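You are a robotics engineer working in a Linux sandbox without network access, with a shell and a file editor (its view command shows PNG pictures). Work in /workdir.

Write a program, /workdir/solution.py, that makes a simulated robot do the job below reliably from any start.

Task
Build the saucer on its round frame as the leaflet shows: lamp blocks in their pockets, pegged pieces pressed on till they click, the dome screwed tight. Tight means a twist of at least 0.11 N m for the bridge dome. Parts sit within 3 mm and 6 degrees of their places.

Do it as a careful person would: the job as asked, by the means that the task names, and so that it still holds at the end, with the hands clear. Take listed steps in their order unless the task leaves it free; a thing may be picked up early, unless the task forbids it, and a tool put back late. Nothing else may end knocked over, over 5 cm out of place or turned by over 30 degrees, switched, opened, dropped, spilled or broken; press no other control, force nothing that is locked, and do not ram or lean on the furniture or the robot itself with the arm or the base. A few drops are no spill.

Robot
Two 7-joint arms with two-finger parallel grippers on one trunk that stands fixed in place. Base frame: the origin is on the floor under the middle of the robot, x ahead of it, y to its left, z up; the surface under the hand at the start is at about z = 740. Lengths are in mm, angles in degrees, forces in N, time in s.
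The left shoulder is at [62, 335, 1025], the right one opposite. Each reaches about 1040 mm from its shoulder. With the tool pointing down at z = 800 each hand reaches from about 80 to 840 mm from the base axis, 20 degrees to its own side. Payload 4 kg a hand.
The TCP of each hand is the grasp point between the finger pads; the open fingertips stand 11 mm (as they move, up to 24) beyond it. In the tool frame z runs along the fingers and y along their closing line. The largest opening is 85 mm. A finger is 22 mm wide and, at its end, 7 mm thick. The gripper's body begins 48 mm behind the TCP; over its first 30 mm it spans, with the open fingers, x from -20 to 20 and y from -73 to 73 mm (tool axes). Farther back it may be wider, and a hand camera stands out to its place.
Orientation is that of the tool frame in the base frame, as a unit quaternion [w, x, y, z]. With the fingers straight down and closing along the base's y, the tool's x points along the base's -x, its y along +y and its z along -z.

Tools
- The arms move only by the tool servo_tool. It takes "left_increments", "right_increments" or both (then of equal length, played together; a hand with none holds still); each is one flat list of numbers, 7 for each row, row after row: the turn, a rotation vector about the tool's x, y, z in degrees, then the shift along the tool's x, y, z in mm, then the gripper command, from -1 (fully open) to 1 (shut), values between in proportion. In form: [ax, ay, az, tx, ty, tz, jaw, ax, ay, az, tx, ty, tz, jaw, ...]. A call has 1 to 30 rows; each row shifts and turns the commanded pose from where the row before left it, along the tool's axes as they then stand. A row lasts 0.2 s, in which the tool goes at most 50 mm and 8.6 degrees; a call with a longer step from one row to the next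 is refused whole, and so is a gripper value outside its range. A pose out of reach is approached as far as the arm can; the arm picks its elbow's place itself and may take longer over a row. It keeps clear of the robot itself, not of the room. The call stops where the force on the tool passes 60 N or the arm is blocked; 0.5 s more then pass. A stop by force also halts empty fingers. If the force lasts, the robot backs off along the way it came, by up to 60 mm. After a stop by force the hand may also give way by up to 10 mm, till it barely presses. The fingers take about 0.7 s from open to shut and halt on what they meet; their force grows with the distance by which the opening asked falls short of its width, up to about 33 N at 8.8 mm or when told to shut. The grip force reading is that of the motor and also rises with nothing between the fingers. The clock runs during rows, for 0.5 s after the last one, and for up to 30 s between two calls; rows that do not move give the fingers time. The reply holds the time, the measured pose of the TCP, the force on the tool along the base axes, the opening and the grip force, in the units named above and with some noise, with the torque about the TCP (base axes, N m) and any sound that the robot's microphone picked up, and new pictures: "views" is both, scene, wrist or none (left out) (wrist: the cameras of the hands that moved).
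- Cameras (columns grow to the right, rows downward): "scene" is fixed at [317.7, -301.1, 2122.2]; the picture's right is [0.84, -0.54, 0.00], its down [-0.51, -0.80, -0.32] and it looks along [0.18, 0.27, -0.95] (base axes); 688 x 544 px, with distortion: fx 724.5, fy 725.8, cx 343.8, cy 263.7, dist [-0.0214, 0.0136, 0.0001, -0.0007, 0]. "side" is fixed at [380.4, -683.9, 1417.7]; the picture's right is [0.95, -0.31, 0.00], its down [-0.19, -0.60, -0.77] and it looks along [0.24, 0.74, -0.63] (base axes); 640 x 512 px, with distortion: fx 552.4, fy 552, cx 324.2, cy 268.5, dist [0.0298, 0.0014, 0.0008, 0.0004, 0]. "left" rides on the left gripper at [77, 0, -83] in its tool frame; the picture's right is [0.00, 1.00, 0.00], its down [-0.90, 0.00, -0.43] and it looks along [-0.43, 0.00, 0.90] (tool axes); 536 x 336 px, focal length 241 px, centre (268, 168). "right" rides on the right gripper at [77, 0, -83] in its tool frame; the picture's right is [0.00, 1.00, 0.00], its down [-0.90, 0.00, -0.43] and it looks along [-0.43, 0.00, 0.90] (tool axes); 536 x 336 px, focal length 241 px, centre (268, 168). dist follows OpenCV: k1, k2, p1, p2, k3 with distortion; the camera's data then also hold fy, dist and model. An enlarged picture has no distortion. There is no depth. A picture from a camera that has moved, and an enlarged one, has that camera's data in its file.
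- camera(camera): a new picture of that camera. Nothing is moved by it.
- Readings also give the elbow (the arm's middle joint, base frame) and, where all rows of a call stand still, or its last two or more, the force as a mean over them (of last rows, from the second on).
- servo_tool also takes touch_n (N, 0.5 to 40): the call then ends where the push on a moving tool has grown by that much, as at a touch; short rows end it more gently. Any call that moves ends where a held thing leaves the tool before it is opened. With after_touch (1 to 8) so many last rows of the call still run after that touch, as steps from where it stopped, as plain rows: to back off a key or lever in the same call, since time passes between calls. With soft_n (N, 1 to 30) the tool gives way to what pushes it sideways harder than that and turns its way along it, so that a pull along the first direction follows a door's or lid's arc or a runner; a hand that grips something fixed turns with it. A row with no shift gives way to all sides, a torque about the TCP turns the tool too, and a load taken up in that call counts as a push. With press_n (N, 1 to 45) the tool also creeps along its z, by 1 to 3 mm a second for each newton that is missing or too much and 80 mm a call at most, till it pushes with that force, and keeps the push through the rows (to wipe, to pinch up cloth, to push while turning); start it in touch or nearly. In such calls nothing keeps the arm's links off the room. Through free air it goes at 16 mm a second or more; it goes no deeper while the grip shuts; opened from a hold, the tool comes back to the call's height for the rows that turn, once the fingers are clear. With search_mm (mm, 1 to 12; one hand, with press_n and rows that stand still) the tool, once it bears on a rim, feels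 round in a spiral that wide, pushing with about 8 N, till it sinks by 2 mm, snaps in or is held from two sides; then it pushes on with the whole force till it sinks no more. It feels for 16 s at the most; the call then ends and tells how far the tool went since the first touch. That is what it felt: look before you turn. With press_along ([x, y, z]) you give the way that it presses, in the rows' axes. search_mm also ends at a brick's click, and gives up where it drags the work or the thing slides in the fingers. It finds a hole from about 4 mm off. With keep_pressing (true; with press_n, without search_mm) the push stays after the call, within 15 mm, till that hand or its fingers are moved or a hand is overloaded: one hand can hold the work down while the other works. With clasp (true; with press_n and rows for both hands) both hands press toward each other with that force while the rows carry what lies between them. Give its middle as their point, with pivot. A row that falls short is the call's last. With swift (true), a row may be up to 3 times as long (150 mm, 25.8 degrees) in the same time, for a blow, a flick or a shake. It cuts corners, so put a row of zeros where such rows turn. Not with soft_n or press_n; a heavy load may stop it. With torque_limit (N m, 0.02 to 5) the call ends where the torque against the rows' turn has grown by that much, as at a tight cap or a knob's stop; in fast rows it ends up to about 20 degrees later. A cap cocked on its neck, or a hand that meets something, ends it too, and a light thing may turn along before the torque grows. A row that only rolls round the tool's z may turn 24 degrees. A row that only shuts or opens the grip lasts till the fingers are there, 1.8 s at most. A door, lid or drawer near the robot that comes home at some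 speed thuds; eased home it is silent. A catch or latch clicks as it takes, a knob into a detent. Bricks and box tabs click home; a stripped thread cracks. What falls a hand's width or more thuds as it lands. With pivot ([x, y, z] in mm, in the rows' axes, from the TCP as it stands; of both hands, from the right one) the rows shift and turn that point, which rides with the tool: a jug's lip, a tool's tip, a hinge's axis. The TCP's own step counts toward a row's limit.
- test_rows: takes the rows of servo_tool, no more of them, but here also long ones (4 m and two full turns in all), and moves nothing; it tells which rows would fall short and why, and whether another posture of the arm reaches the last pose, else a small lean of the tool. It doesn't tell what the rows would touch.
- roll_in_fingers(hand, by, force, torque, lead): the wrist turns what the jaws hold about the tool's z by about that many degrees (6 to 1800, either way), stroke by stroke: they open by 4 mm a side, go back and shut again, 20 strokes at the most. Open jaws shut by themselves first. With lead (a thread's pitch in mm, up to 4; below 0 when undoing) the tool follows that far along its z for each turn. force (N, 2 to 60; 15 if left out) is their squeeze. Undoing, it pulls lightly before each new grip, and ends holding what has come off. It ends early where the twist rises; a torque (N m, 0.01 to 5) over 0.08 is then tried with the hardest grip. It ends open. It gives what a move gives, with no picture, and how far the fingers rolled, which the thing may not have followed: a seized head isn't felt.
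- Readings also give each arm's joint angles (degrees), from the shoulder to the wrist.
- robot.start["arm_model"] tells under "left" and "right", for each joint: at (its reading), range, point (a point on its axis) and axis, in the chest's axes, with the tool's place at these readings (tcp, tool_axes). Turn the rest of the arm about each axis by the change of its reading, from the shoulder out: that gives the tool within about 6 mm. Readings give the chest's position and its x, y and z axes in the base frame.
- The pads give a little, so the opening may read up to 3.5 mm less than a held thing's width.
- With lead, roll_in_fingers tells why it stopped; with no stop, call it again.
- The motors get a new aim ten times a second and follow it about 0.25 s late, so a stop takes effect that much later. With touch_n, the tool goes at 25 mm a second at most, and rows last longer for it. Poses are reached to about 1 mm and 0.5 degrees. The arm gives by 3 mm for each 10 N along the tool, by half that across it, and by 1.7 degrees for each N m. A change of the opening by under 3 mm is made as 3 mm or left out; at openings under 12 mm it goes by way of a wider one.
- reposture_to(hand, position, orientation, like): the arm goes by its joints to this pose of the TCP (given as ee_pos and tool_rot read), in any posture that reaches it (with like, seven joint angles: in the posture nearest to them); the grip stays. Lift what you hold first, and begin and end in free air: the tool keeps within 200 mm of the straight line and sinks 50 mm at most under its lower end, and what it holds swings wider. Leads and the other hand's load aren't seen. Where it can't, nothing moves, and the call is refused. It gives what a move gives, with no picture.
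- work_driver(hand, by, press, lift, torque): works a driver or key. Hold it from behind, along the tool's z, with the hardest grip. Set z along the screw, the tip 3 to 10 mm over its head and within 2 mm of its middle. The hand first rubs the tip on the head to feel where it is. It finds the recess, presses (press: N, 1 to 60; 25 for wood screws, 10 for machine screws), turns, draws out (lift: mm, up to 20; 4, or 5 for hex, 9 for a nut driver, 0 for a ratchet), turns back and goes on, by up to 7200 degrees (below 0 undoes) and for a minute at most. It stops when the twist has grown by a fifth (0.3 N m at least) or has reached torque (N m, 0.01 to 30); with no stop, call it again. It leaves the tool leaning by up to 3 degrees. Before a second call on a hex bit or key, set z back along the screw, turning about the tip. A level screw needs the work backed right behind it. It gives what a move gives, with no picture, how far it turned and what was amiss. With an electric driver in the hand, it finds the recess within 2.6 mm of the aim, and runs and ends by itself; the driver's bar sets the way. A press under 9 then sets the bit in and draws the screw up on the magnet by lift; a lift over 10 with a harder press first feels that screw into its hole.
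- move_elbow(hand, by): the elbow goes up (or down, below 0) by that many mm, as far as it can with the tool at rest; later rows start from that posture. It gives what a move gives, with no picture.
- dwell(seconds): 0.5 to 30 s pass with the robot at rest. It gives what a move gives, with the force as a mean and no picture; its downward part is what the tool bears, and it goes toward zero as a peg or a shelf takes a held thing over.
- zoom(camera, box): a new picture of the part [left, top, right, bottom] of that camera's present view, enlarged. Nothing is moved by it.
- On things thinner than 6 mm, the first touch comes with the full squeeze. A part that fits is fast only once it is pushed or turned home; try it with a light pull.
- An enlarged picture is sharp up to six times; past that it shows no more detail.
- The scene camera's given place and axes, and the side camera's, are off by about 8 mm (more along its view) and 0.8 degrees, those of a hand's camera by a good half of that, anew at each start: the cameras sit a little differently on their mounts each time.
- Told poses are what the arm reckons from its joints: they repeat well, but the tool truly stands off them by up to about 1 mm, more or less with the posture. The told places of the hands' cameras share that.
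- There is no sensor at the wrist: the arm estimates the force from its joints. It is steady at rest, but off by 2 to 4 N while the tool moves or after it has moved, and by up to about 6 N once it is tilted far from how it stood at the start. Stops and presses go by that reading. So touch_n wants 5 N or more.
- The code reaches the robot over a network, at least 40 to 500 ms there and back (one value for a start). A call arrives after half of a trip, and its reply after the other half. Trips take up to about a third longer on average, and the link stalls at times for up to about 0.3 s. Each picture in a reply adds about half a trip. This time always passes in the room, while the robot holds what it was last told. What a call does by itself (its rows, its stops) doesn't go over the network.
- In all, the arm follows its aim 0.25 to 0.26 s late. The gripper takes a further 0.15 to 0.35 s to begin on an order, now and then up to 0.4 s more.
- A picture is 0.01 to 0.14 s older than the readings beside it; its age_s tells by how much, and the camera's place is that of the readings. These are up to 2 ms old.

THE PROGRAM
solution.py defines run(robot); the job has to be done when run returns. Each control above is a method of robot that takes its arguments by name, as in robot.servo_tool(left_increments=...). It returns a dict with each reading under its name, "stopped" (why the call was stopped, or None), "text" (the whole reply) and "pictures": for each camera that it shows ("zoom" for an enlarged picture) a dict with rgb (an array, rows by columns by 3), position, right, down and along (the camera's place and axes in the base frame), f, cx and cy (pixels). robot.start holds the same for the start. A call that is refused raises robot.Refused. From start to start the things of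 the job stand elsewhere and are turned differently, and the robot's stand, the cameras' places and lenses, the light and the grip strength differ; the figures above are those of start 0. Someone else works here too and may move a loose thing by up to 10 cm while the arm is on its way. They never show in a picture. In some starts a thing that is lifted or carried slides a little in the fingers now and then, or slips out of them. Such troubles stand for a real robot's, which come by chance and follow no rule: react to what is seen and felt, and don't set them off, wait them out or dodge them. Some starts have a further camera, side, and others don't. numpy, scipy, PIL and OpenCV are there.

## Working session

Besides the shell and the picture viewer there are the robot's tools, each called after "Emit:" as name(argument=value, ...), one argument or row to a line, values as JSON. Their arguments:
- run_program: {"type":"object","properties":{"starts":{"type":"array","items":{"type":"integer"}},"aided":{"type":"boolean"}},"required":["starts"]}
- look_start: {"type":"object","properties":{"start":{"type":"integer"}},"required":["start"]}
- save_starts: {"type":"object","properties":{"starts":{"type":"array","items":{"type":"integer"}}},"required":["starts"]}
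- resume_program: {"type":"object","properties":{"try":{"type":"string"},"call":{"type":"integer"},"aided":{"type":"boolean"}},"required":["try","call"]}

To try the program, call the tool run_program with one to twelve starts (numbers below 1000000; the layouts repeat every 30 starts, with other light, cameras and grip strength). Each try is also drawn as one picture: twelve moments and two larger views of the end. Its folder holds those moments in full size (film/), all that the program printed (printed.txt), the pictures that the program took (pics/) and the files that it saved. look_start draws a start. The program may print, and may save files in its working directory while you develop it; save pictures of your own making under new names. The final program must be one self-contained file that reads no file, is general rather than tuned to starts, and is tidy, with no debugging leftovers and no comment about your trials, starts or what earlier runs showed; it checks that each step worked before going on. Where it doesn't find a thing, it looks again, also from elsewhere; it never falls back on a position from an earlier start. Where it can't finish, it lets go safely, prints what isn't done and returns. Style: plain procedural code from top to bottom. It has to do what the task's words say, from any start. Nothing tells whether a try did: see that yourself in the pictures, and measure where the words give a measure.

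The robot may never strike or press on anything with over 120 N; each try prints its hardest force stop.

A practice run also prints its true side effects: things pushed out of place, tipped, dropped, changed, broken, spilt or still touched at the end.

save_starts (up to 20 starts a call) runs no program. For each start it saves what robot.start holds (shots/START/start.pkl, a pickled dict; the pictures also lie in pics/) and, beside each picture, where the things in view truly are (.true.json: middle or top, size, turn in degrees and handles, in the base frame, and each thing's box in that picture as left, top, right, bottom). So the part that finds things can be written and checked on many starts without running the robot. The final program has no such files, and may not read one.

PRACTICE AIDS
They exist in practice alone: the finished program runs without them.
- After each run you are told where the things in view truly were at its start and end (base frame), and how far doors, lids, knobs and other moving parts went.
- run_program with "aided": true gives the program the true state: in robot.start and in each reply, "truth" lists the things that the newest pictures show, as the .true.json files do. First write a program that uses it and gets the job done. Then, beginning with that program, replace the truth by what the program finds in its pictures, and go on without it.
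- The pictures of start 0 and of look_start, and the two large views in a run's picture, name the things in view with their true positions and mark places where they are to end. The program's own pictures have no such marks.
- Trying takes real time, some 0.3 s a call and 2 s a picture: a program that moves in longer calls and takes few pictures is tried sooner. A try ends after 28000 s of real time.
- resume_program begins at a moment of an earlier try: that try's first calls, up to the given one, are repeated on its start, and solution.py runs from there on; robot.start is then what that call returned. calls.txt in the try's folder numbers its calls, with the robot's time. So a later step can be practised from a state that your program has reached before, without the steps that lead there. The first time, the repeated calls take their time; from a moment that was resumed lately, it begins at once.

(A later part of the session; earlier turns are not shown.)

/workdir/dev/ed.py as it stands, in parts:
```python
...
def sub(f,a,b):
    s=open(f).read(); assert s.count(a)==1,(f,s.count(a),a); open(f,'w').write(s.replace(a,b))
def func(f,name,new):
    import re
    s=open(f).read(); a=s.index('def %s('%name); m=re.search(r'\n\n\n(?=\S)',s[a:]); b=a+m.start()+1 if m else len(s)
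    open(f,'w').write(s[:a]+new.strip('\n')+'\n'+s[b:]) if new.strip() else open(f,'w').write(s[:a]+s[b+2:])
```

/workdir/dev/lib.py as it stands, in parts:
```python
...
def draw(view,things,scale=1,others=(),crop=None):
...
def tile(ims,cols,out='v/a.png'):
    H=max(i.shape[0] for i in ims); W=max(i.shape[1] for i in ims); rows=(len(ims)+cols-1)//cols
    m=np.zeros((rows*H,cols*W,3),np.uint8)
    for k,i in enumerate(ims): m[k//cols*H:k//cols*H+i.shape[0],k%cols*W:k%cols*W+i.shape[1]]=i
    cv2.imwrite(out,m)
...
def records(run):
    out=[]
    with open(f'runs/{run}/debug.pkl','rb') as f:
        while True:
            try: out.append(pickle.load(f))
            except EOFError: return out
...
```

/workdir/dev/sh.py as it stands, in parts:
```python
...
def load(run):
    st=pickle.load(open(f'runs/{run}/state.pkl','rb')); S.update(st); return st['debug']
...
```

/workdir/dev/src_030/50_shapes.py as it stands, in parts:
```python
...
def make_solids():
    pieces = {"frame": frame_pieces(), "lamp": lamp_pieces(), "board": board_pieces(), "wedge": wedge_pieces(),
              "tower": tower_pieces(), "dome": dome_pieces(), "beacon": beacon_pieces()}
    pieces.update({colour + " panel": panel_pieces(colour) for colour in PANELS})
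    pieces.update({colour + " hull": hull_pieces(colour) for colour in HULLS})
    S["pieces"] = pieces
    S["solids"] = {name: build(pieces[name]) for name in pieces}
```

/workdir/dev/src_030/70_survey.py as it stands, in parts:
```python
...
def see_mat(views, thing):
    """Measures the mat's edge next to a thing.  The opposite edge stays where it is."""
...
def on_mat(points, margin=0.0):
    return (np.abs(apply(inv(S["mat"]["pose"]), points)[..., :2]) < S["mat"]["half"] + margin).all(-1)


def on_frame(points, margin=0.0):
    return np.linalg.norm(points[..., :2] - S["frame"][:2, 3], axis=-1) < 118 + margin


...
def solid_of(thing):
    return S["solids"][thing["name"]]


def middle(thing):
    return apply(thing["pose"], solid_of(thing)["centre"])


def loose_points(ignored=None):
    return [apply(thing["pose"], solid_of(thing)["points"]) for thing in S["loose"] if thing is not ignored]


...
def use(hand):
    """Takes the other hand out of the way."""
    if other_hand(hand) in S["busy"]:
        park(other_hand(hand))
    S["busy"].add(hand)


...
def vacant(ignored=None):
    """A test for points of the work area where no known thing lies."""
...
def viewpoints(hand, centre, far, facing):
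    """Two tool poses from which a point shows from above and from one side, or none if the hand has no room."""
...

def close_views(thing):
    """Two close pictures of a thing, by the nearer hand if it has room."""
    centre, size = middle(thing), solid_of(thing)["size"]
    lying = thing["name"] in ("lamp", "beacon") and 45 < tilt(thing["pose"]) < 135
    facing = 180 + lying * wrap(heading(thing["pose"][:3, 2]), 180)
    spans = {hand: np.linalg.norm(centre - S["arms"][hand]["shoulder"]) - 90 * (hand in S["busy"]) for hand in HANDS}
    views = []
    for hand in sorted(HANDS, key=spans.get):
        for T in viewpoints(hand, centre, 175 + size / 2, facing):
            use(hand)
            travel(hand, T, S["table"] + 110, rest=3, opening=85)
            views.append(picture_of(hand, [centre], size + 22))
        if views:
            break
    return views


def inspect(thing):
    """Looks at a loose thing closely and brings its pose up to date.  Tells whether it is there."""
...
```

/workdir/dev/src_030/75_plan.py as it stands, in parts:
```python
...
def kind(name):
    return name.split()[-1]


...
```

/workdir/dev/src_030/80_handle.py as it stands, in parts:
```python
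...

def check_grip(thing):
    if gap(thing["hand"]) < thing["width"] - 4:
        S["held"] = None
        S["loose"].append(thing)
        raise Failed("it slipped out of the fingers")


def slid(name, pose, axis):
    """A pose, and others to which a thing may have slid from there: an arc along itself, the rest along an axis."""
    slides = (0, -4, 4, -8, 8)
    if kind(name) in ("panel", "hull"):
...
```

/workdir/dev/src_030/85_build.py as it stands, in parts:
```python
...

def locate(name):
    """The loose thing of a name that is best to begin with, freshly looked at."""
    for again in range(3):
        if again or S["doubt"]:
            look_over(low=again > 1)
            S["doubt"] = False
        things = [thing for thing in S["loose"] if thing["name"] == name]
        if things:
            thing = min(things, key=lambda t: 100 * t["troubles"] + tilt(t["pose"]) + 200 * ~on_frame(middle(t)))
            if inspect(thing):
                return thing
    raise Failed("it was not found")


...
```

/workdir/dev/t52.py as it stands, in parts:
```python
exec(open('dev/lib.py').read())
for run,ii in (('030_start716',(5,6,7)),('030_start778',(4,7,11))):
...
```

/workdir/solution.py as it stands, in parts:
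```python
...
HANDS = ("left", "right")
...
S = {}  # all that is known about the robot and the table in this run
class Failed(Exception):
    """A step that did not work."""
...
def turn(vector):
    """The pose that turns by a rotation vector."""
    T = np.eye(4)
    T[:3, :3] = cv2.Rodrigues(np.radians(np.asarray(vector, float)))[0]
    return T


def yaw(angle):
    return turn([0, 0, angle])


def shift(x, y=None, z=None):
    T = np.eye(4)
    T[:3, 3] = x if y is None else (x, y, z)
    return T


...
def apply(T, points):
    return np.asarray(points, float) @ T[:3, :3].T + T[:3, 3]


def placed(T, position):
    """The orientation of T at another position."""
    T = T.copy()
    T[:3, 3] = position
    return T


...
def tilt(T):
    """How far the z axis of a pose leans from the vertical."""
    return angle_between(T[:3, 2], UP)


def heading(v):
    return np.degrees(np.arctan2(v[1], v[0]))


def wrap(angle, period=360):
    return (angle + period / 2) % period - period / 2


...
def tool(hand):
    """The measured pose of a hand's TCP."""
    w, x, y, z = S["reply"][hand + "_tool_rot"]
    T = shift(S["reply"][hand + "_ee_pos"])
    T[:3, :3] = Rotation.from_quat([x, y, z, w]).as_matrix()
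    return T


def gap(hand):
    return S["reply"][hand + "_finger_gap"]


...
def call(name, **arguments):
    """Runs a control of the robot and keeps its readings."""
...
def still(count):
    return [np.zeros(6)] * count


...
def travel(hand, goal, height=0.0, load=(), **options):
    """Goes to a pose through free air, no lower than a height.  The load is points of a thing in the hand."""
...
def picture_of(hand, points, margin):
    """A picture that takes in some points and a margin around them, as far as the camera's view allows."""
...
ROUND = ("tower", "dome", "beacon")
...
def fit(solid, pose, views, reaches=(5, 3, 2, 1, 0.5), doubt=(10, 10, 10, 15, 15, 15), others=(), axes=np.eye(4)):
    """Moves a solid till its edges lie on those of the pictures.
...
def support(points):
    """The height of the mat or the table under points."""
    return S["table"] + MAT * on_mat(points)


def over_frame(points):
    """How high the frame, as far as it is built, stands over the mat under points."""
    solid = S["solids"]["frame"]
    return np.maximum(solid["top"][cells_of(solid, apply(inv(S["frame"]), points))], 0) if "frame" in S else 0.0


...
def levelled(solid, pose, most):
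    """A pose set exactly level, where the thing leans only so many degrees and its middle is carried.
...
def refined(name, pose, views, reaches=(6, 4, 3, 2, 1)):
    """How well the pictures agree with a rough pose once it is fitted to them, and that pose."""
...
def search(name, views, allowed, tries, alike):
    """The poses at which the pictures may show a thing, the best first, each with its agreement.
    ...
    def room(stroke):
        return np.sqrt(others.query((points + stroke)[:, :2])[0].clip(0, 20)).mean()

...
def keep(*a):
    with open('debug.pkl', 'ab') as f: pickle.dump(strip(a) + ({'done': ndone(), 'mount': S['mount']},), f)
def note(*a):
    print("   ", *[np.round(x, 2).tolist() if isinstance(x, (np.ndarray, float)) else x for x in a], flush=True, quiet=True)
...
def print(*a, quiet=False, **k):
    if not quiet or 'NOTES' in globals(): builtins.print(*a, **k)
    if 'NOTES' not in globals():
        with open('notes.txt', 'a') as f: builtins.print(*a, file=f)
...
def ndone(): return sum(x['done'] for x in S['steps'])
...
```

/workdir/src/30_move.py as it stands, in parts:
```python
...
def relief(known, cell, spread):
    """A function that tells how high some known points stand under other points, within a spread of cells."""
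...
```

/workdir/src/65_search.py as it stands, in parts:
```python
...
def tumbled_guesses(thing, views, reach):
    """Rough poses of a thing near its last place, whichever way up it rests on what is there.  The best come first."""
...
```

```bash
cd /workdir && cat > /tmp/e.py <<'E'
exec(open('dev/ed.py').read())
func('src/70_survey.py','close_views','''def close_views(thing, margin=22):
    """Two close pictures of a thing, by the nearer hand if it has room."""
    centre, size = middle(thing), solid_of(thing)["size"]
    lying = thing["name"] in ("lamp", "beacon") and 45 < tilt(thing["pose"]) < 135
    facing = 180 + lying * wrap(heading(thing["pose"][:3, 2]), 180)
    spans = {hand: np.linalg.norm(centre - S["arms"][hand]["shoulder"]) - 90 * (hand in S["busy"]) for hand in HANDS}
    views = []
    for hand in sorted(HANDS, key=spans.get):
        for T in viewpoints(hand, centre, 175 + size / 2, facing):
            use(hand)
            travel(hand, T, S["table"] + 110, rest=3, opening=85)
            views.append(picture_of(hand, [centre], size + margin))
        if views:
            break
    return views


def best_match(thing, views, reach, thorough):
    """The pose near its last place at which some pictures show a thing best, and how well.

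    If the usual lies fit poorly and it is to be thorough, or if they fit in part, all lies are tried.
    """
    name, centre, free = thing["name"], middle(thing), vacant(thing)
    found = search(name, views, lambda points: free(points) & (np.hypot(*(points - centre)[:, :2].T) < reach), 8, 8)
    best = max(found + [refined(name, thing["pose"], views)], key=lambda entry: entry[0])
    if views and best[0] < 0.76 and (thorough or best[0] > 0.45):
        others = relief(np.concatenate(loose_points(thing) + [np.zeros((1, 3))]), 4, 3)
        found = [refined(name, pose, views) for pose in tumbled_guesses(thing, views, reach)[:80]]
        note("tumbled", best[0], int(np.argmax([f[0] for f in found])), max(f[0] for f in found))  # dev
        for score, pose in found:
            place = apply(pose, solid_of(thing)["centre"])
            if score > max(best[0] + 0.02, 0.72) and place[2] > others(place):
                best = score, pose
    return best
''')
func('src/70_survey.py','inspect','''def inspect(thing, fallen=False):
    """Looks at a loose thing closely and brings its pose up to date.  Tells whether it is there."""
    name, solid, centre = thing["name"], solid_of(thing), middle(thing)
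    reach = 50 if fallen else 28
    views = close_views(thing, reach - 6)
    before = dict(thing)  # dev
    score, pose = best_match(thing, views, reach, fallen)
    keep("inspect", name, views, [(score, pose)], before, fallen, [t for t in S["loose"] if t is not thing])  # dev
    note("inspect", name, views and views[0]["hand"], score, apply(pose, solid["centre"]), tilt(pose), "FALLEN" * fallen, apply(pose, solid["centre"]) - centre)  # dev
    if score < (0.72 if solid["size"] > 25 and on_frame(apply(pose, solid["centre"]), 20) else 0.62):
        return False
    pose = levelled(solid, fit(solid, pose, views, (1, 0.5), (1, 1, 1, 3, 3, 3))[0], 15 if name == "dome" else 5)
    if name in ROUND:
        pose = pose @ yaw(heading(-pose[2, :3]) if tilt(pose) > 3 else -heading(pose[:3, 0]))
    thing["pose"] = pose
    if on_mat(centre, solid["size"] + 12) and not on_mat(centre, -solid["size"]):
        see_mat(views, thing)
    return True
''')
func('src/80_handle.py','check_grip','''def check_grip(thing):
    """A thing that has left the fingers is taken to lie under them, till it is looked for."""
    if gap(thing["hand"]) < thing["width"] - 4:
        thing.update(pose=tool(thing["hand"]) @ thing["held"], fallen=True)
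        points = apply(thing["pose"], solid_of(thing)["points"])
        thing["pose"] = shift(0, 0, (support(points) + over_frame(points) - points[:, 2]).max()) @ thing["pose"]
        S["held"] = None
        S["loose"].append(thing)
        raise Failed("it slipped out of the fingers")
''')
sub('src/85_build.py','''            thing = min(things, key=lambda t: 100 * t["troubles"] + tilt(t["pose"]) + 200 * ~on_frame(middle(t)))
            if inspect(thing):
''','''            thing = min(things, key=urgency)
            if (not thing.pop("fallen", False) or inspect(thing, fallen=True)) and inspect(thing):
''')
sub('src/85_build.py','''def locate(name):''','''def urgency(thing):
    """Things that have fallen or lie on the frame come first, then those that stand upright and gave no trouble."""
    return "fallen" not in thing, 100 * thing["troubles"] + tilt(thing["pose"]) + 200 * ~on_frame(middle(thing))


def locate(name):''')
E
python3 /tmp/e.py; cat > dev/drop.py <<'E'

# stress test: lets go of the thing once per step somewhere on its way
import random
_send, _carry = send, carry
DROP = {"armed": False, "seen": set()}
def carry(thing, goal):
    k = ndone()
    if k not in DROP["seen"] and on_frame(apply(goal, solid_of(thing)["centre"])) and WANT(k, thing["name"]):
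        DROP["seen"].add(k)
        rng = random.Random(int(S["reply"]["time"] * 10) + SEED)
        DROP.update(armed=True, radius=rng.choice([rng.uniform(0, 150), rng.uniform(60, 200)]), goal=apply(goal, solid_of(thing)["centre"]))
    try:
        _carry(thing, goal)
    finally:
        DROP["armed"] = False
def send(hand, rows, **options):
    thing = S["held"]
    if DROP["armed"] and thing:
        T = S["aim"][hand]
        for k, row in enumerate(rows):
            T = T @ placed(turn(row[:3]), row[3:])
            p = apply(T @ thing["held"], solid_of(thing)["centre"])
            if np.hypot(*(p - S["frame"][:3, 3])[:2]) < DROP["radius"] or np.linalg.norm(p - DROP["goal"]) < 3:
                DROP["armed"] = False
                first = max(k - 25, 0)
                if first: _send(hand, rows[:first], **options)
                wide = 1 - (thing["width"] + 12) / 42.5
                flat = [float(v) for r in rows[first:k] for v in (*r, 1.0)] + [float(v) for r in (rows[k:k + 3] + still(3))[:3] for v in (*r, wide)]
                call("servo_tool", **{hand + "_increments": flat}, views="none")
                send_still = _send(hand, still(6))
                print("DROPPED", thing["name"], np.round(apply(tool(hand) @ thing["held"], solid_of(thing)["centre"]) - S["frame"][:3, 3]).tolist(), quiet=True)
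                S["reply"]["stopped"] = send_still["stopped"] = "the held thing left the tool"
                return send_still
    return _send(hand, rows, **options)
E
cat > dev/cfg_drop.py <<'E'
SEED = 0
def WANT(k, name): return k not in (1, 2, 4, 8, 9, 10)
E
./mk.sh dev/drop.py dev/cfg_drop.py; python3 dev/lint.py solution.py | grep -v ^long
```

```text
2495 solution.py
unused globals: ['os', 'DEBUG', 'CALLS', 'restore']
UNDEFINED attempt ['trouble']
UNDEFINED call ['refusal']
shadows evenly ['keep']
shadows visible_edges ['keep']
shadows upper_spots ['keep']
shadows template ['keep']
UNDEFINED install ['trouble']
unused local WANT ['name']
{'popped': 4, 'mat': 18, 'arms': 12, 'robot': 3, 'pieces': 4, 'held': 7, 'cast': 3, 'reply': 19, 'opening': 4, 'leaflet': 6, 'busy': 6, 'frame': 34, 'parked': 2, 'doubt': 4, 'heard': 4, 'table': 24, 'loose': 11, 'chest': 4, 'aim': 17, 'solids': 22, 'bad_grips': 4, 'mount': 3, 'steps': 4}
```

Emit:
run_program(
  starts=[0,17,887,911],
)

```text
start 0: the program ran to its end; ended at 1365 s after 610 calls; force stops 0; side effects: none; picture: runs/031_start0/film.png
truly, at the start (base frame, mm): window lamp block middle [469.0, 439.0, 744.0], turned 80.0 degrees; window lamp block middle [466.0, -70.0, 744.0], turned 56.0 degrees; window lamp block middle [459.0, 154.0, 744.0], turned 37.0 degrees; window lamp block middle [498.0, 73.0, 756.0], turned -156.0 degrees; window lamp block middle [483.0, -9.0, 756.0], turned -59.0 degrees; window lamp block middle [517.0, 159.0, 756.0], turned -134.0 degrees; bridge tower middle [688.0, -330.0, 768.0], turned 158.0 degrees; red hatch deck panel middle [638.0, 274.0, 757.0], turned -126.0 degrees; yellow hatch deck panel middle [535.0, 413.0, 757.0], turned 178.0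 degrees; blue hatch deck panel middle [790.0, 458.0, 757.0], turned 88.0 degrees; green hatch deck panel middle [642.0, 480.0, 757.0], turned 106.0 degrees; orange hatch deck panel middle [731.0, 270.0, 757.0], turned 8.0 degrees; black hatch deck panel middle [502.0, 271.0, 757.0], turned 73.0 degrees; purple band hull piece middle [774.0, -177.0, 764.0], turned 90.0 degrees; white band hull piece middle [539.0, -155.0, 764.0], turned 87.0 degrees; teal band hull piece middle [637.0, -155.0, 764.0], turned -22.0 degrees
truly, at the end (base frame, mm): window lamp block middle [742.0, 0.0, 759.0], turned -130.0 degrees; window lamp block middle [661.0, -34.0, 759.0], turned -6.0 degrees; window lamp block middle [587.0, 16.0, 759.0], turned 118.0 degrees; window lamp block middle [660.0, 154.0, 759.0], turned -174.0 degrees; window lamp block middle [588.0, 104.0, 759.0], turned 62.0 degrees; window lamp block middle [743.0, 120.0, 759.0], turned 130.0 degrees; bridge tower middle [688.0, -330.0, 768.0], turned 158.0 degrees; red hatch deck panel middle [638.0, 274.0, 757.0], turned -126.0 degrees; yellow hatch deck panel middle [535.0, 413.0, 757.0], turned 178.0 degrees; blue hatch deck panel middle [790.0, 458.0, 757.0], turned 88.0 degrees; green hatch deck panel middle [642.0, 480.0, 757.0], turned 106.0 degrees; orange hatch deck panel middle [731.0, 270.0, 757.0], turned 8.0 degrees; black hatch deck panel middle [502.0, 271.0, 757.0], turned 73.0 degrees; purple band hull piece middle [774.0, -177.0, 764.0], turned 90.0 degrees; white band hull piece middle [539.0, -155.0, 764.0], turned 87.0 degrees; teal band hull piece middle [637.0, -155.0, 764.0], turned -22.0 degrees
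lamp: the arm was stopped on its way
it slipped out of the fingers
lamp: the arm was stopped on its way
it slipped out of the fingers
lamp: the arm was stopped on its way
it slipped out of the fingers
board: the arm was stopped on its way
it slipped out of the fingers
board: it was not found
board: it was not found
board: it was not found
Not done: board, yellow panel, blue panel, red panel, black panel, orange panel, green panel, teal hull, white hull, purple hull, wedge, tower, dome, beacon

start 17: the program ran to its end; ended at 3572 s after 1401 calls; force stops 0; side effects: none; picture: runs/031_start17/film.png
truly, at the start (base frame, mm): window lamp block middle [279.0, 82.0, 756.0], turned 90.0 degrees; window lamp block middle [314.0, -102.0, 756.0], turned 89.0 degrees; window lamp block middle [330.0, -147.0, 756.0], turned -88.0 degrees; window lamp block middle [294.0, 45.0, 756.0], turned -55.0 degrees; window lamp block middle [285.0, -209.0, 756.0], turned 45.0 degrees; window lamp block middle [271.0, -271.0, 752.0], turned -158.0 degrees; bridge tower middle [495.0, -390.0, 768.0], turned -90.0 degrees; red hatch deck panel middle [438.0, 174.0, 757.0], turned -126.0 degrees; yellow hatch deck panel middle [328.0, 320.0, 757.0], turned -8.0 degrees; blue hatch deck panel middle [626.0, 301.0, 754.0], turned 0.0 degrees; green hatch deck panel middle [436.0, 318.0, 757.0], turned 64.0 degrees; orange hatch deck panel middle [571.0, 158.0, 757.0], turned 157.0 degrees; black hatch deck panel middle [340.0, 170.0, 757.0], turned -53.0 degrees; purple band hull piece middle [591.0, -282.0, 764.0], turned 156.0 degrees; white band hull piece middle [340.0, -255.0, 764.0], turned 87.0 degrees; teal band hull piece middle [471.0, -270.0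, 764.0], turned -32.0 degrees
truly, at the end (base frame, mm): window lamp block middle [387.0, -84.0, 759.0], turned -62.0 degrees; window lamp block middle [460.0, 55.0, 759.0], turned 6.0 degrees; window lamp block middle [542.0, -100.0, 759.0], turned 51.0 degrees; window lamp block middle [387.0, 5.0, 759.0], turned 63.0 degrees; window lamp block middle [542.0, 21.0, 759.0], turned -49.0 degrees; window lamp block middle [460.0, -133.0, 759.0], turned 174.0 degrees; bridge tower middle [470.0, -38.0, 776.0], turned 164.0 degrees; red hatch deck panel middle [541.0, 23.0, 766.0], turned -90.0 degrees; yellow hatch deck panel middle [459.0, 49.0, 766.0], turned -90.0 degrees; blue hatch deck panel middle [391.0, 9.0, 765.0], turned -90.0 degrees; green hatch deck panel middle [391.0, -88.0, 766.0], turned -90.0 degrees; orange hatch deck panel middle [460.0, -128.0, 765.0], turned -90.0 degrees; black hatch deck panel middle [541.0, -101.0, 766.0], turned -90.0 degrees; purple band hull piece middle [485.0, -1.0, 772.0], turned -90.0 degrees; white band hull piece middle [427.0, -40.0, 772.0], turned -90.0 degrees; teal band hull piece middle [485.0, -78.0, 772.0], turned -90.0 degrees
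lamp: the arm was stopped on its way
it slipped out of the fingers
lamp: the arm was stopped on its way
it slipped out of the fingers
lamp: it does not lie right in the fingers
lamp: the arm was stopped on its way
it slipped out of the fingers
board: the arm was stopped on its way
it slipped out of the fingers
yellow panel: the arm was stopped on its way
it slipped out of the fingers
orange panel: the arm was stopped on its way
it slipped out of the fingers
green panel: the arm was stopped on its way
it slipped out of the fingers
teal hull: the arm was stopped on its way
it slipped out of the fingers
white hull: the arm was stopped on its way
it slipped out of the fingers
purple hull: the arm was stopped on its way
it slipped out of the fingers
purple hull: it does not lie right in the fingers
wedge: the arm was stopped on its way
it slipped out of the fingers
tower: the arm was stopped on its way
it slipped out of the fingers
dome: the arm was stopped on its way
it slipped out of the fingers
beacon: it was not found
beacon: it was not found
beacon: it is no longer where it was
beacon: it was not found
Not done: beacon

start 887: the program ran to its end; ended at 3929 s after 1829 calls; force stops 0; side effects: none; picture: runs/031_start887/film.png
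truly, at the start (base frame, mm): window lamp block middle [279.0, 82.0, 756.0], turned 90.0 degrees; window lamp block middle [314.0, -102.0, 756.0], turned 89.0 degrees; window lamp block middle [330.0, -147.0, 756.0], turned -88.0 degrees; window lamp block middle [294.0, 45.0, 756.0], turned -55.0 degrees; window lamp block middle [285.0, -209.0, 756.0], turned 45.0 degrees; window lamp block middle [271.0, -271.0, 752.0], turned -158.0 degrees; bridge tower middle [495.0, -390.0, 768.0], turned -90.0 degrees; red hatch deck panel middle [438.0, 174.0, 757.0], turned -126.0 degrees; yellow hatch deck panel middle [328.0, 320.0, 757.0], turned -8.0 degrees; blue hatch deck panel middle [626.0, 301.0, 754.0], turned 0.0 degrees; green hatch deck panel middle [436.0, 318.0, 757.0], turned 64.0 degrees; orange hatch deck panel middle [571.0, 158.0, 757.0], turned 157.0 degrees; black hatch deck panel middle [340.0, 170.0, 757.0], turned -53.0 degrees; purple band hull piece middle [591.0, -282.0, 764.0], turned 156.0 degrees; white band hull piece middle [340.0, -255.0, 764.0], turned 87.0 degrees; teal band hull piece middle [471.0, -270.0, 764.0], turned -32.0 degrees
truly, at the end (base frame, mm): window lamp block middle [545.0, 23.0, 759.0], turned 130.0 degrees; window lamp block middle [545.0, -98.0, 759.0], turned 50.0 degrees; window lamp block middle [391.0, 7.0, 759.0], turned 62.0 degrees; window lamp block middle [464.0, 56.0, 759.0], turned 6.0 degrees; window lamp block middle [391.0, -81.0, 759.0], turned -62.0 degrees; window lamp block middle [463.0, -130.0, 759.0], turned 174.0 degrees; bridge tower middle [345.0, -180.0, 768.0], turned -9.0 degrees; red hatch deck panel middle [544.0, 25.0, 765.0], turned -90.0 degrees; yellow hatch deck panel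 middle [463.0, 51.0, 765.0], turned -90.0 degrees; blue hatch deck panel middle [395.0, 12.0, 765.0], turned -90.0 degrees; green hatch deck panel middle [395.0, -85.0, 765.0], turned -90.0 degrees; orange hatch deck panel middle [462.0, -125.0, 765.0], turned -90.0 degrees; black hatch deck panel middle [544.0, -99.0, 766.0], turned -90.0 degrees; purple band hull piece middle [489.0, 1.0, 772.0], turned -90.0 degrees; white band hull piece middle [430.0, -37.0, 772.0], turned -90.0 degrees; teal band hull piece middle [488.0, -76.0, 772.0], turned -90.0 degrees
lamp: the arm was stopped on its way
it slipped out of the fingers
lamp: it is no longer where it was
lamp: the fingers met something
lamp: the arm was stopped on its way
it slipped out of the fingers
lamp: the fingers missed it
lamp: the arm was stopped on its way
it slipped out of the fingers
board: the arm was stopped on its way
it slipped out of the fingers
yellow panel: the arm was stopped on its way
it slipped out of the fingers
orange panel: the arm was stopped on its way
it slipped out of the fingers
green panel: the arm was stopped on its way
it slipped out of the fingers
teal hull: the arm was stopped on its way
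it slipped out of the fingers
white hull: the arm was stopped on its way
it slipped out of the fingers
purple hull: the arm was stopped on its way
it slipped out of the fingers
wedge: the arm was stopped on its way
it slipped out of the fingers
tower: the arm was stopped on its way
it slipped out of the fingers
tower: it would not go home
tower: it does not lie right in the fingers
tower: it would not go home
tower: it would not go home
tower: it would not go home
tower: it would not go home
tower: it would not go home
tower: it would not go home
tower: it would not go home
tower: it would not go home
tower: it does not lie right in the fingers
tower: it would not go home
tower: it would not go home
tower: it would not go home
tower: it would not go home
Not done: tower, dome, beacon

start 911: the program ran to its end; ended at 1460 s after 642 calls; force stops 0; side effects: none; picture: runs/031_start911/film.png
truly, at the start (base frame, mm): window lamp block middle [369.0, 52.0, 746.0], turned 95.0 degrees; window lamp block middle [405.0, 97.0, 756.0], turned -121.0 degrees; window lamp block middle [406.0, 31.0, 756.0], turned 0.0 degrees; window lamp block middle [403.0, -43.0, 756.0], turned 83.0 degrees; window lamp block middle [368.0, -40.0, 752.0], turned -147.0 degrees; window lamp block middle [371.0, -82.0, 753.0], turned -166.0 degrees; bridge tower middle [517.0, -423.0, 765.0], turned 93.0 degrees; red hatch deck panel middle [538.0, 224.0, 757.0], turned -126.0 degrees; yellow hatch deck panel middle [405.0, 360.0, 757.0], turned 77.0 degrees; blue hatch deck panel middle [671.0, 380.0, 757.0], turned 55.0 degrees; green hatch deck panel middle [535.0, 397.0, 757.0], turned -159.0 degrees; orange hatch deck panel middle [674.0, 246.0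, 757.0], turned 66.0 degrees; black hatch deck panel middle [440.0, 220.0, 757.0], turned -53.0 degrees; purple band hull piece middle [637.0, -205.0, 764.0], turned -155.0 degrees; white band hull piece middle [401.0, -189.0, 764.0], turned 137.0 degrees; teal band hull piece middle [537.0, -205.0, 764.0], turned -22.0 degrees
truly, at the end (base frame, mm): window lamp block middle [643.0, 70.0, 759.0], turned 130.0 degrees; window lamp block middle [642.0, -50.0, 759.0], turned -130.0 degrees; window lamp block middle [561.0, 104.0, 759.0], turned 6.0 degrees; window lamp block middle [487.0, 55.0, 759.0], turned 62.0 degrees; window lamp block middle [487.0, -34.0, 759.0], turned -62.0 degrees; window lamp block middle [561.0, -84.0, 759.0], turned 174.0 degrees; bridge tower middle [517.0, -424.0, 765.0], turned 93.0 degrees; red hatch deck panel middle [538.0, 224.0, 757.0], turned -126.0 degrees; yellow hatch deck panel middle [405.0, 360.0, 757.0], turned 77.0 degrees; blue hatch deck panel middle [671.0, 380.0, 757.0], turned 55.0 degrees; green hatch deck panel middle [535.0, 397.0, 757.0], turned -159.0 degrees; orange hatch deck panel middle [674.0, 246.0, 757.0], turned 66.0 degrees; black hatch deck panel middle [440.0, 220.0, 757.0], turned -53.0 degrees; purple band hull piece middle [637.0, -205.0, 764.0], turned -155.0 degrees; white band hull piece middle [401.0, -189.0, 764.0], turned 137.0 degrees; teal band hull piece middle [537.0, -205.0, 764.0], turned -22.0 degrees
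lamp: the arm was stopped on its way
it slipped out of the fingers
lamp: the arm was stopped on its way
it slipped out of the fingers
lamp: the arm was stopped on its way
it slipped out of the fingers
board: the arm was stopped on its way
it slipped out of the fingers
board: it was not found
board: it was not found
board: it was not found
Not done: board, yellow panel, blue panel, red panel, black panel, orange panel, green panel, teal hull, white hull, purple hull, wedge, tower, dome, beacon
```

```bash
cd /workdir; for s in 0 911; do echo == $s; grep -A22 'DROPPED board' runs/031_start$s/notes.txt | cut -c1-200; done; echo == 17;  grep -A70 'DROPPED dome' runs/031_start17/notes.txt | cut -c1-200; echo == 887; grep -A50 'DROPPED tower' runs/031_start887/notes.txt | cut -c1-200
```

```text
== 0
DROPPED board [-0.0, -1.0, 79.0]
board: the arm was stopped on its way
it slipped out of the fingers
    tumbled 0.34 12 0.55
    inspect board right 0.34 [705.92, 82.76, 769.43] 29.26 FALLEN [35.01, 22.12, -41.51]
    found frame 0.82 [669.33, 60.8, 748.71] 0.03 0.62
    found yellow panel 0.89 [539.59, 412.49, 758.21] 1.4
    found blue panel 0.88 [796.0, 467.74, 750.92] 8.68
    found red panel 0.89 [636.93, 272.82, 758.87] 0.81
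    found orange panel 0.87 [735.26, 272.71, 760.17] 1.08
    found green panel 0.88 [647.5, 477.18, 756.97] 0.67
    found teal hull 0.83 [640.61, -154.46, 762.81] 0.56
    found purple hull 0.88 [771.33, -179.21, 763.15] 0.85
    found black panel 0.95 [501.62, 269.91, 757.86] 4.08
    found white hull 0.82 [540.55, -154.27, 762.62] 0.92
    found tower 0.87 [687.82, -329.18, 777.07] 0.33
    inspect board right 0.33 [530.15, -306.22, 766.3] 47.03  [-7.11, 8.01, 5.06]
    inspect board right 0.42 [523.87, -285.61, 766.38] 53.28  [0.07, 0.75, -1.03]
    found dome 0.79 [770.92, -271.28, 756.57] 3.43
    found beacon 0.76 [792.73, -87.57, 756.54] 1.89
    found wedge 0.91 [529.77, -315.09, 774.16] 1.53
    found frame 0.88 [669.32, 60.7, 749.37] 0.05 0.62
    found yellow panel 0.83 [539.28, 413.25, 757.4] 0.97
== 911
DROPPED board [-1.0, 1.0, 79.0]
board: the arm was stopped on its way
it slipped out of the fingers
    tumbled 0.27 52 0.57
    inspect board right 0.27 [568.45, 8.55, 811.84] 3.56 FALLEN [-0.81, -1.61, 0.32]
    found frame 0.89 [570.16, 8.97, 749.41] -0.18 0.63
    found yellow panel 0.85 [403.52, 357.8, 753.76] 9.79
    found blue panel 0.9 [676.6, 381.64, 757.57] 2.06
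    found red panel 0.91 [535.49, 221.49, 759.84] 0.73
    found orange panel 0.9 [674.46, 249.37, 757.06] 3.16
    found green panel 0.92 [539.18, 400.74, 756.7] 1.65
    found teal hull 0.94 [539.92, -206.13, 763.96] 0.2
    found purple hull 0.95 [640.19, -207.06, 763.0] 1.49
    found black panel 0.95 [438.43, 222.08, 757.85] 3.64
    found white hull 0.96 [401.09, -188.79, 763.51] 0.13
    found tower 0.97 [516.45, -427.22, 773.75] 16.66
    inspect board right 0.28 [617.54, -249.71, 760.84] 23.82  [-1.25, 2.04, -7.36]
    found dome 0.8 [746.74, -304.31, 749.7] 18.73
    found beacon 0.79 [708.39, -209.87, 746.46] 0.51
    found wedge 0.93 [432.11, -334.69, 771.9] 0.99
    reposture_to left
    reposture_to right
    found frame 0.9 [569.77, 8.88, 749.46] -0.17 0.62
== 17
DROPPED dome [7.0, -17.0, 76.0]
dome: the arm was stopped on its way
it slipped out of the fingers
    inspect dome right 0.82 [492.81, -95.59, 788.99] 8.84 FALLEN [15.99, -38.53, -10.95]
    inspect dome right 0.84 [492.6, -95.82, 789.42] 6.92  [-0.09, -0.13, 0.28]
    sits 60.09 -11.17 7.17
    pregrasp right 0 41 6.94 0.89 [0.02, -0.32, 0.27]
    down None [-0.09, -0.65, -0.37] [0.0, -0.5, 0.6]
    gap 31.2 32 [0.0, -0.4, 0.7]
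    follows [-0.24, -0.07, -0.08]
    follows [0.03, 0.09, -0.08]
    held 31.2 0.67 [-0.04, -0.07, 0.28] [-0.47, -0.6, -0.0]
    held 31.2 0.83 [-0.18, -0.04, 0.31] [-0.23, -0.39, 0.0]
    frame 0.78 [-0.15, -0.18, -0.23] 0.33
    room 4.13 True 1.21
    align 0.64 22.76 0.49
    held 31.2 0.78 [-0.11, 0.02, 0.34] [-0.17, 0.63, -0.0]
    frame 0.78 [0.19, 0.09, 0.06] 0.35
    room 4.48 True 0.94
    align 0.65 11.86 0.82
    touch True [0.15, 0.13, 3.66] [-1.2, 0.1, 0.4] [] 2706.2
    end [0.15, 0.13, 3.66]
    roll ['time: 2738.4', 'fingers rolled: 320.0', 'strokes: 3'] [0.47, 0.44, 7.24] 47.2
    roll ['time: 2772.7', 'fingers rolled: 320.0', 'strokes: 4'] [-0.13, 1.14, 3.04] 47.2
    roll ['time: 2796.9', 'fingers rolled: 320.0', 'strokes: 3'] [0.47, 0.84, 2.84] 47.2
    roll ['time: 2830.4', 'fingers rolled: 320.0', 'strokes: 3'] [0.67, 0.94, 2.44] 47.2
    !! stopped roll_in_fingers the twist at the wrist rose to the torque asked for
    roll ['time: 2858.9', 'fingers rolled: 150.0', 'strokes: 3', 'stopped: the twist at the wrist rose to the torque asked for'] [0.17, 1.14, 3.04] 47.2
    !! stopped roll_in_fingers the twist at the wrist rose to the torque asked for
    roll ['time: 2872.4', 'fingers rolled: 2.0', 'strokes: 2', 'stopped: the twist at the wrist rose to the torque asked for'] [0.17, 1.04, 3.24] 47.2
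    frame 0.77 [0.1, -0.11, 0.15] 0.46
    placed 0.87 1
    sits 0.12 0.14 0.13
19 beacon t 2878.0 cpu 425
    tumbled 0.67 0 0.74
    inspect beacon right 0.74 [608.76, -196.88, 744.76] 179.51  [0.03, -0.36, -0.82]
    mat 0.69 [0.06, -0.0]
    sits 164.58 -52.96 180.0
    detour [('right', 13.6, 18.0, [388.0, -190.0, 762.0], 180)]
    pregrasp right 18.0 22.6 0.34 0.86 [-0.24, -0.24, 0.04]
    down None [-0.63, -0.42, -0.05] [0.3, 0.2, -1.1]
    gap 13.2 13.6 [0.3, 0.2, -1.1]
    held 13.2 0.64 [-0.12, 0.01, -0.02] [-0.02, 0.1, -0.0]
    held 13.2 0.75 [-0.03, -0.02, 0.07] [-0.01, 0.18, 0.0]
    lowered None [0.07, 0.45, 0.14] [-0.1, -0.3, 0.5] 0.28 180.0
    inspect beacon right 0.89 [387.89, -190.15, 755.38] 179.43  [-0.29, -1.06, 0.34]
    sits 228.34 -42.38 180.0
    detour [('right', 13.6, 18.0, [383.0, -187.0, 761.0], 120)]
    pregrasp right 18.0 29.6 0.23 0.93 [-0.2, -0.21, -0.11]
    down None [-0.33, -0.2, 0.44] [-0.8, 0.5, 0.3]
    gap 13.2 13.6 [-0.5, 0.2, 0.2]
    held 13.2 0.74 [-0.57, -0.06, -0.23] [0.01, 0.37, -0.0]
    reposture_to right
    held 13.2 0.78 [-0.17, 0.02, 0.16] [-0.0, -0.04, 0.0]
    lowered None [-0.36, -0.56, 69.45] [-0.9, 1.2, -1.5] 59.67 120.0
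    reposture_to right
    tumbled 0.45 2 0.56
    inspect beacon right 0.45 [363.71, -176.0, 756.9] 45.5  [-23.96, 14.08, -69.64]
    found frame 0.8 [468.8, -40.42, 749.19] 0.39 0.57
    found beacon 0.73 [357.34, -171.82, 754.34] 92.01
    tumbled 0.59 6 0.59
    inspect beacon right 0.59 [357.53, -171.65, 755.47] 90.83  [0.19, 0.17, 1.12]
    found frame 0.84 [469.32, -39.98, 749.67] 0.45 0.58
    tumbled 0.6 8 0.62
    inspect beacon right 0.6 [357.29, -171.22, 753.96] 90.34  [0.4, -1.11, 0.53]
    tumbled 0.57 1 0.61
    inspect beacon right 0.57 [358.59, -171.56, 755.75] 88.17  [1.74, -2.75, 6.91]
beacon: it was not found
    found frame 0.81 [468.74, -40.77, 749.3] 0.36 0.56
    tumbled 0.57 1 0.6
    inspect beacon right 0.57 [357.78, -172.17, 755.59] 89.0  [0.42, -0.33, 1.13]
== 887
DROPPED tower [7.0, -101.0, 86.0]
tower: the arm was stopped on its way
it slipped out of the fingers
    tumbled 0.55 4 0.59
    inspect tower right 0.55 [507.42, -126.51, 801.72] 21.33 FALLEN [32.65, 15.21, 2.22]
    found frame 0.89 [469.18, -40.34, 749.62] 0.0 0.59
    found tower 0.88 [479.52, -246.19, 776.0] 0.52
    found dome 0.77 [639.98, -432.91, 745.85] 1.68
    found beacon 0.8 [607.36, -196.24, 747.24] 1.03
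    inspect tower right 0.78 [479.46, -246.56, 777.75] 0.77  [-0.07, -0.37, 1.74]
    sits 206.51 -6.83 0.0
    pregrasp right 0 70 0.16 0.74 [0.22, 0.18, 0.26]
    down None [1.03, 0.14, -0.02] [-1.9, -0.7, -0.5]
    gap 53.6 54 [-2.0, -1.1, -0.3]
    held 53.6 0.71 [-0.24, 0.01, -0.05] [0.13, -0.6, 0.0]
    held 53.6 0.72 [0.03, -0.02, -0.16] [0.07, -0.03, 0.01]
    frame 0.9 [0.17, -0.44, 0.48] -0.01
    room 2.14 True 0.66
    align 1.04 59.9 0.16
    held 53.6 0.72 [-0.38, 0.05, 1.32] [-0.16, 0.67, -0.01]
    frame 0.88 [0.17, -0.11, -0.26] -0.04
    room 3.7 True 0.06
    align 0.83 48.26 0.79
    touch True [0.54, 0.31, 18.97] [0.5, -0.5, 1.2] [] 2017.3
    press 10 ['the right tool went since the first touch: [-1.9, 1.5, -0.7]'] [3.3, -4.5, 10.2] 53.2 2034.5
    end [-1.26, 2.61, 18.57]
    follows [-0.04, 0.31, 0.08]
    follows [0.03, 0.13, 0.13]
    held 53.2 0.68 [0.41, 0.01, -0.55] [-0.27, 2.45, 0.01]
    held 53.2 0.71 [0.01, 0.03, -0.05] [-0.1, 0.06, 0.01]
    frame 0.89 [-0.04, 0.33, 0.37] -0.03
    room 2.39 True 2.57
    align 0.47 49.62 2.34
    held 53.2 0.69 [-0.01, 0.02, 0.03] [-0.1, -0.03, 0.01]
    frame 0.89 [0.12, -0.07, -0.28] -0.04
    room 2.34 True 2.56
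    align 0.12 49.02 0.11
    touch True [-0.0, -0.0, 18.72] [-1.2, -0.8, 0.3] [] 2049.5
    press 10 ['the right tool went since the first touch: [0.3, 2.3, -0.8]'] [-1.5, -5.8, 11.1] 52.8 2066.7
    end [0.2, 2.3, 18.02]
    follows [0.33, 0.33, 0.14]
    follows [0.2, 0.26, 0.27]
    held 52.8 0.66 [-0.03, -0.02, -0.76] [-0.08, 1.2, 0.02]
    held 52.8 0.68 [0.03, 0.01, -0.04] [-0.1, 0.05, -0.03]
    frame 0.89 [0.14, 0.29, 0.1] -0.01
    room 1.25 True 3.82
    align 2.53 48.31 1.39
    held 52.8 0.67 [-0.01, -0.01, 0.01] [0.02, 0.0, 0.0]
    frame 0.88 [0.21, -0.08, -0.06] -0.05
    room 1.28 True 3.82
    align 0.41 49.17 0.42
```

```bash
cd /workdir && cat > dev/falls.py <<'E'
# draws the first picture of every search for a fallen thing
exec(open('dev/lib.py').read())
ims=[]; make_solids()
pick=sys.argv[1].split(',') if sys.argv[1]!='all' else None
for run in sys.argv[2:]:
    for r in records(run):
        if r[0]=='inspect' and r[5] and (not pick or kind(r[1]) in pick):
            S['mount']=r[-1]['mount']
            for v in r[2][:2 if pick else 1]:
                im=draw(v,[(S['solids'][r[1]],r[3][0][1])]); im=im if pick else cv2.resize(im,None,fx=.75,fy=.75,interpolation=cv2.INTER_AREA)
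                cv2.putText(im,'%s %s %.2f'%(run[4:],r[1],r[3][0][0]),(4,14),0,.5,(0,255,255),1); ims.append(im)
tile(ims,2 if pick else 4)
E
OMP_NUM_THREADS=1 python3 dev/falls.py board 031_start0 031_start911 031_start17 031_start887
```

```text
(no output)
```

View /workdir/v/a.png

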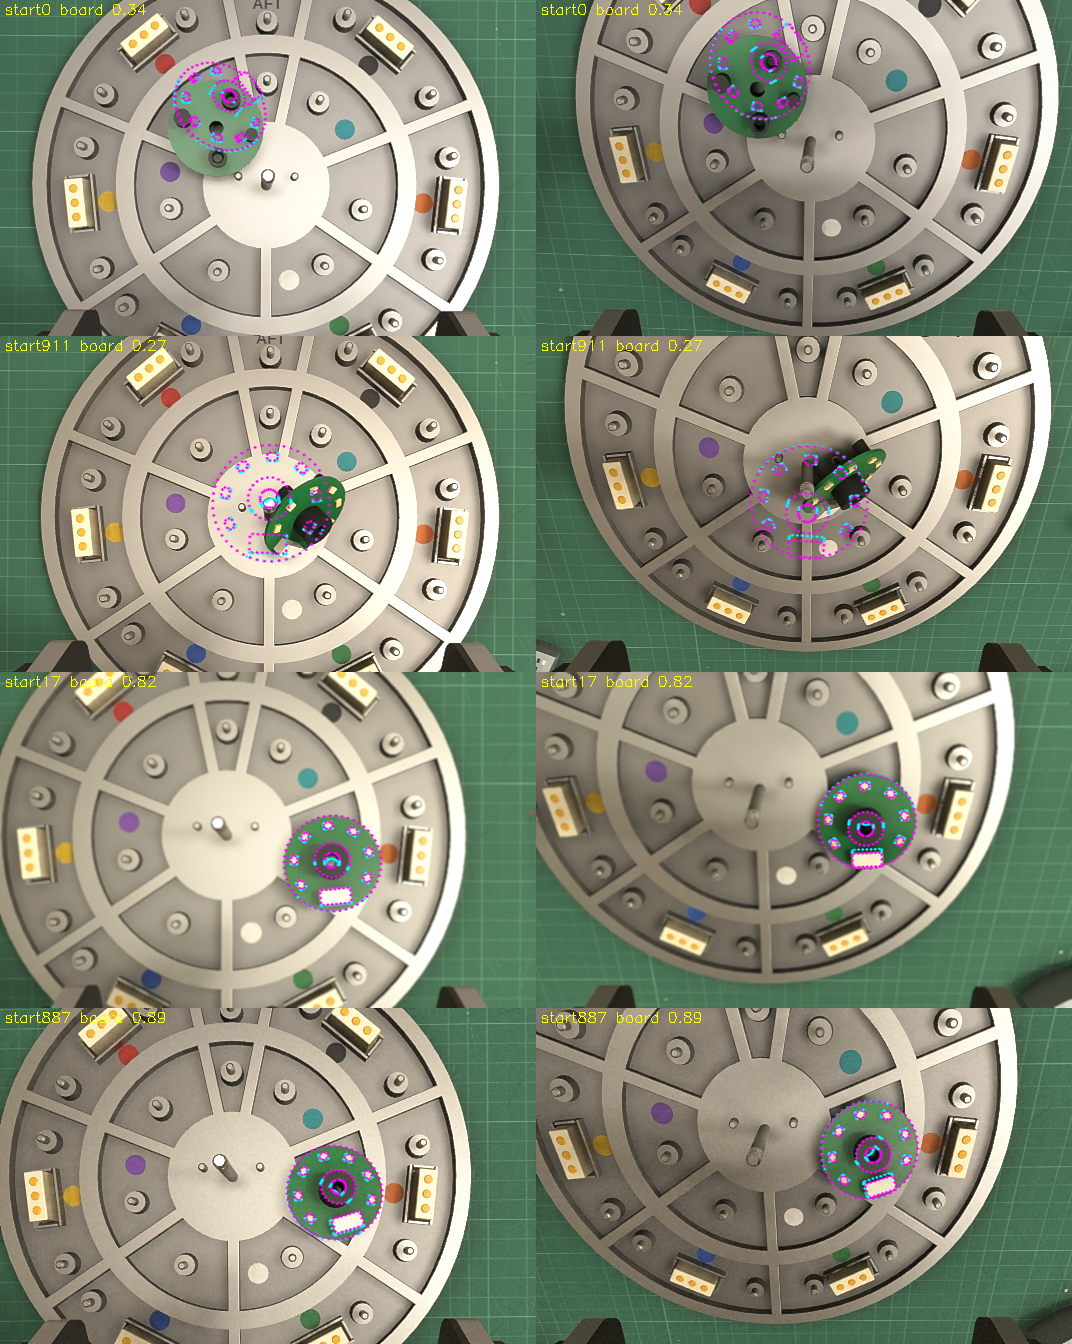

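```bash
cd /workdir && cat > dev/t54.py <<'E'
exec(open('dev/lib.py').read())
ims=[]; make_solids()
for run,name,ii in (('031_start887','tower',(2,)),('031_start17','beacon',(0,1,3))):
    R=[r for r in records(run) if r[0]=='inspect' and r[1]==name and r[-1]['done']>15]
    for i in ii:
        r=R[i]; S['mount']=r[-1]['mount']
        for v in r[2]: ims.append(draw(v,[(S['solids'][name],r[3][0][1])] if v is r[2][0] else []))
tile(ims,2)
E
OMP_NUM_THREADS=1 python3 dev/t54.py; for f in runs/030_start887/cp00.pkl; do python3 -c "
import pickle;print(pickle.load(open('$f','rb'))['time'])"; done; awk '$2>150 && $2<230' runs/030_start887/calls.txt | tr '\n' ';'
```

```text
228.2
72 156.5 s servo_tool;73 156.6 s zoom;74 161.5 s servo_tool;75 161.6 s zoom;76 165.8 s servo_tool;77 165.9 s zoom;78 170.3 s servo_tool;79 170.4 s zoom;80 175.8 s servo_tool;81 177.6 s move_elbow;82 179.9 s servo_tool;83 180.0 s zoom;84 181.4 s move_elbow;85 185.0 s servo_tool;86 185.1 s zoom;87 188.8 s servo_tool;88 188.9 s zoom;89 191.4 s servo_tool;90 191.4 s zoom;91 197.5 s servo_tool;92 198.3 s servo_tool;93 205.3 s reposture_to;94 207.8 s servo_tool;95 207.9 s zoom;96 210.6 s servo_tool;97 210.7 s zoom;98 215.5 s move_elbow;99 219.8 s servo_tool;100 224.5 s servo_tool;101 224.6 s zoom;102 228.2 s servo_tool;103 228.2 s zoom;
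```

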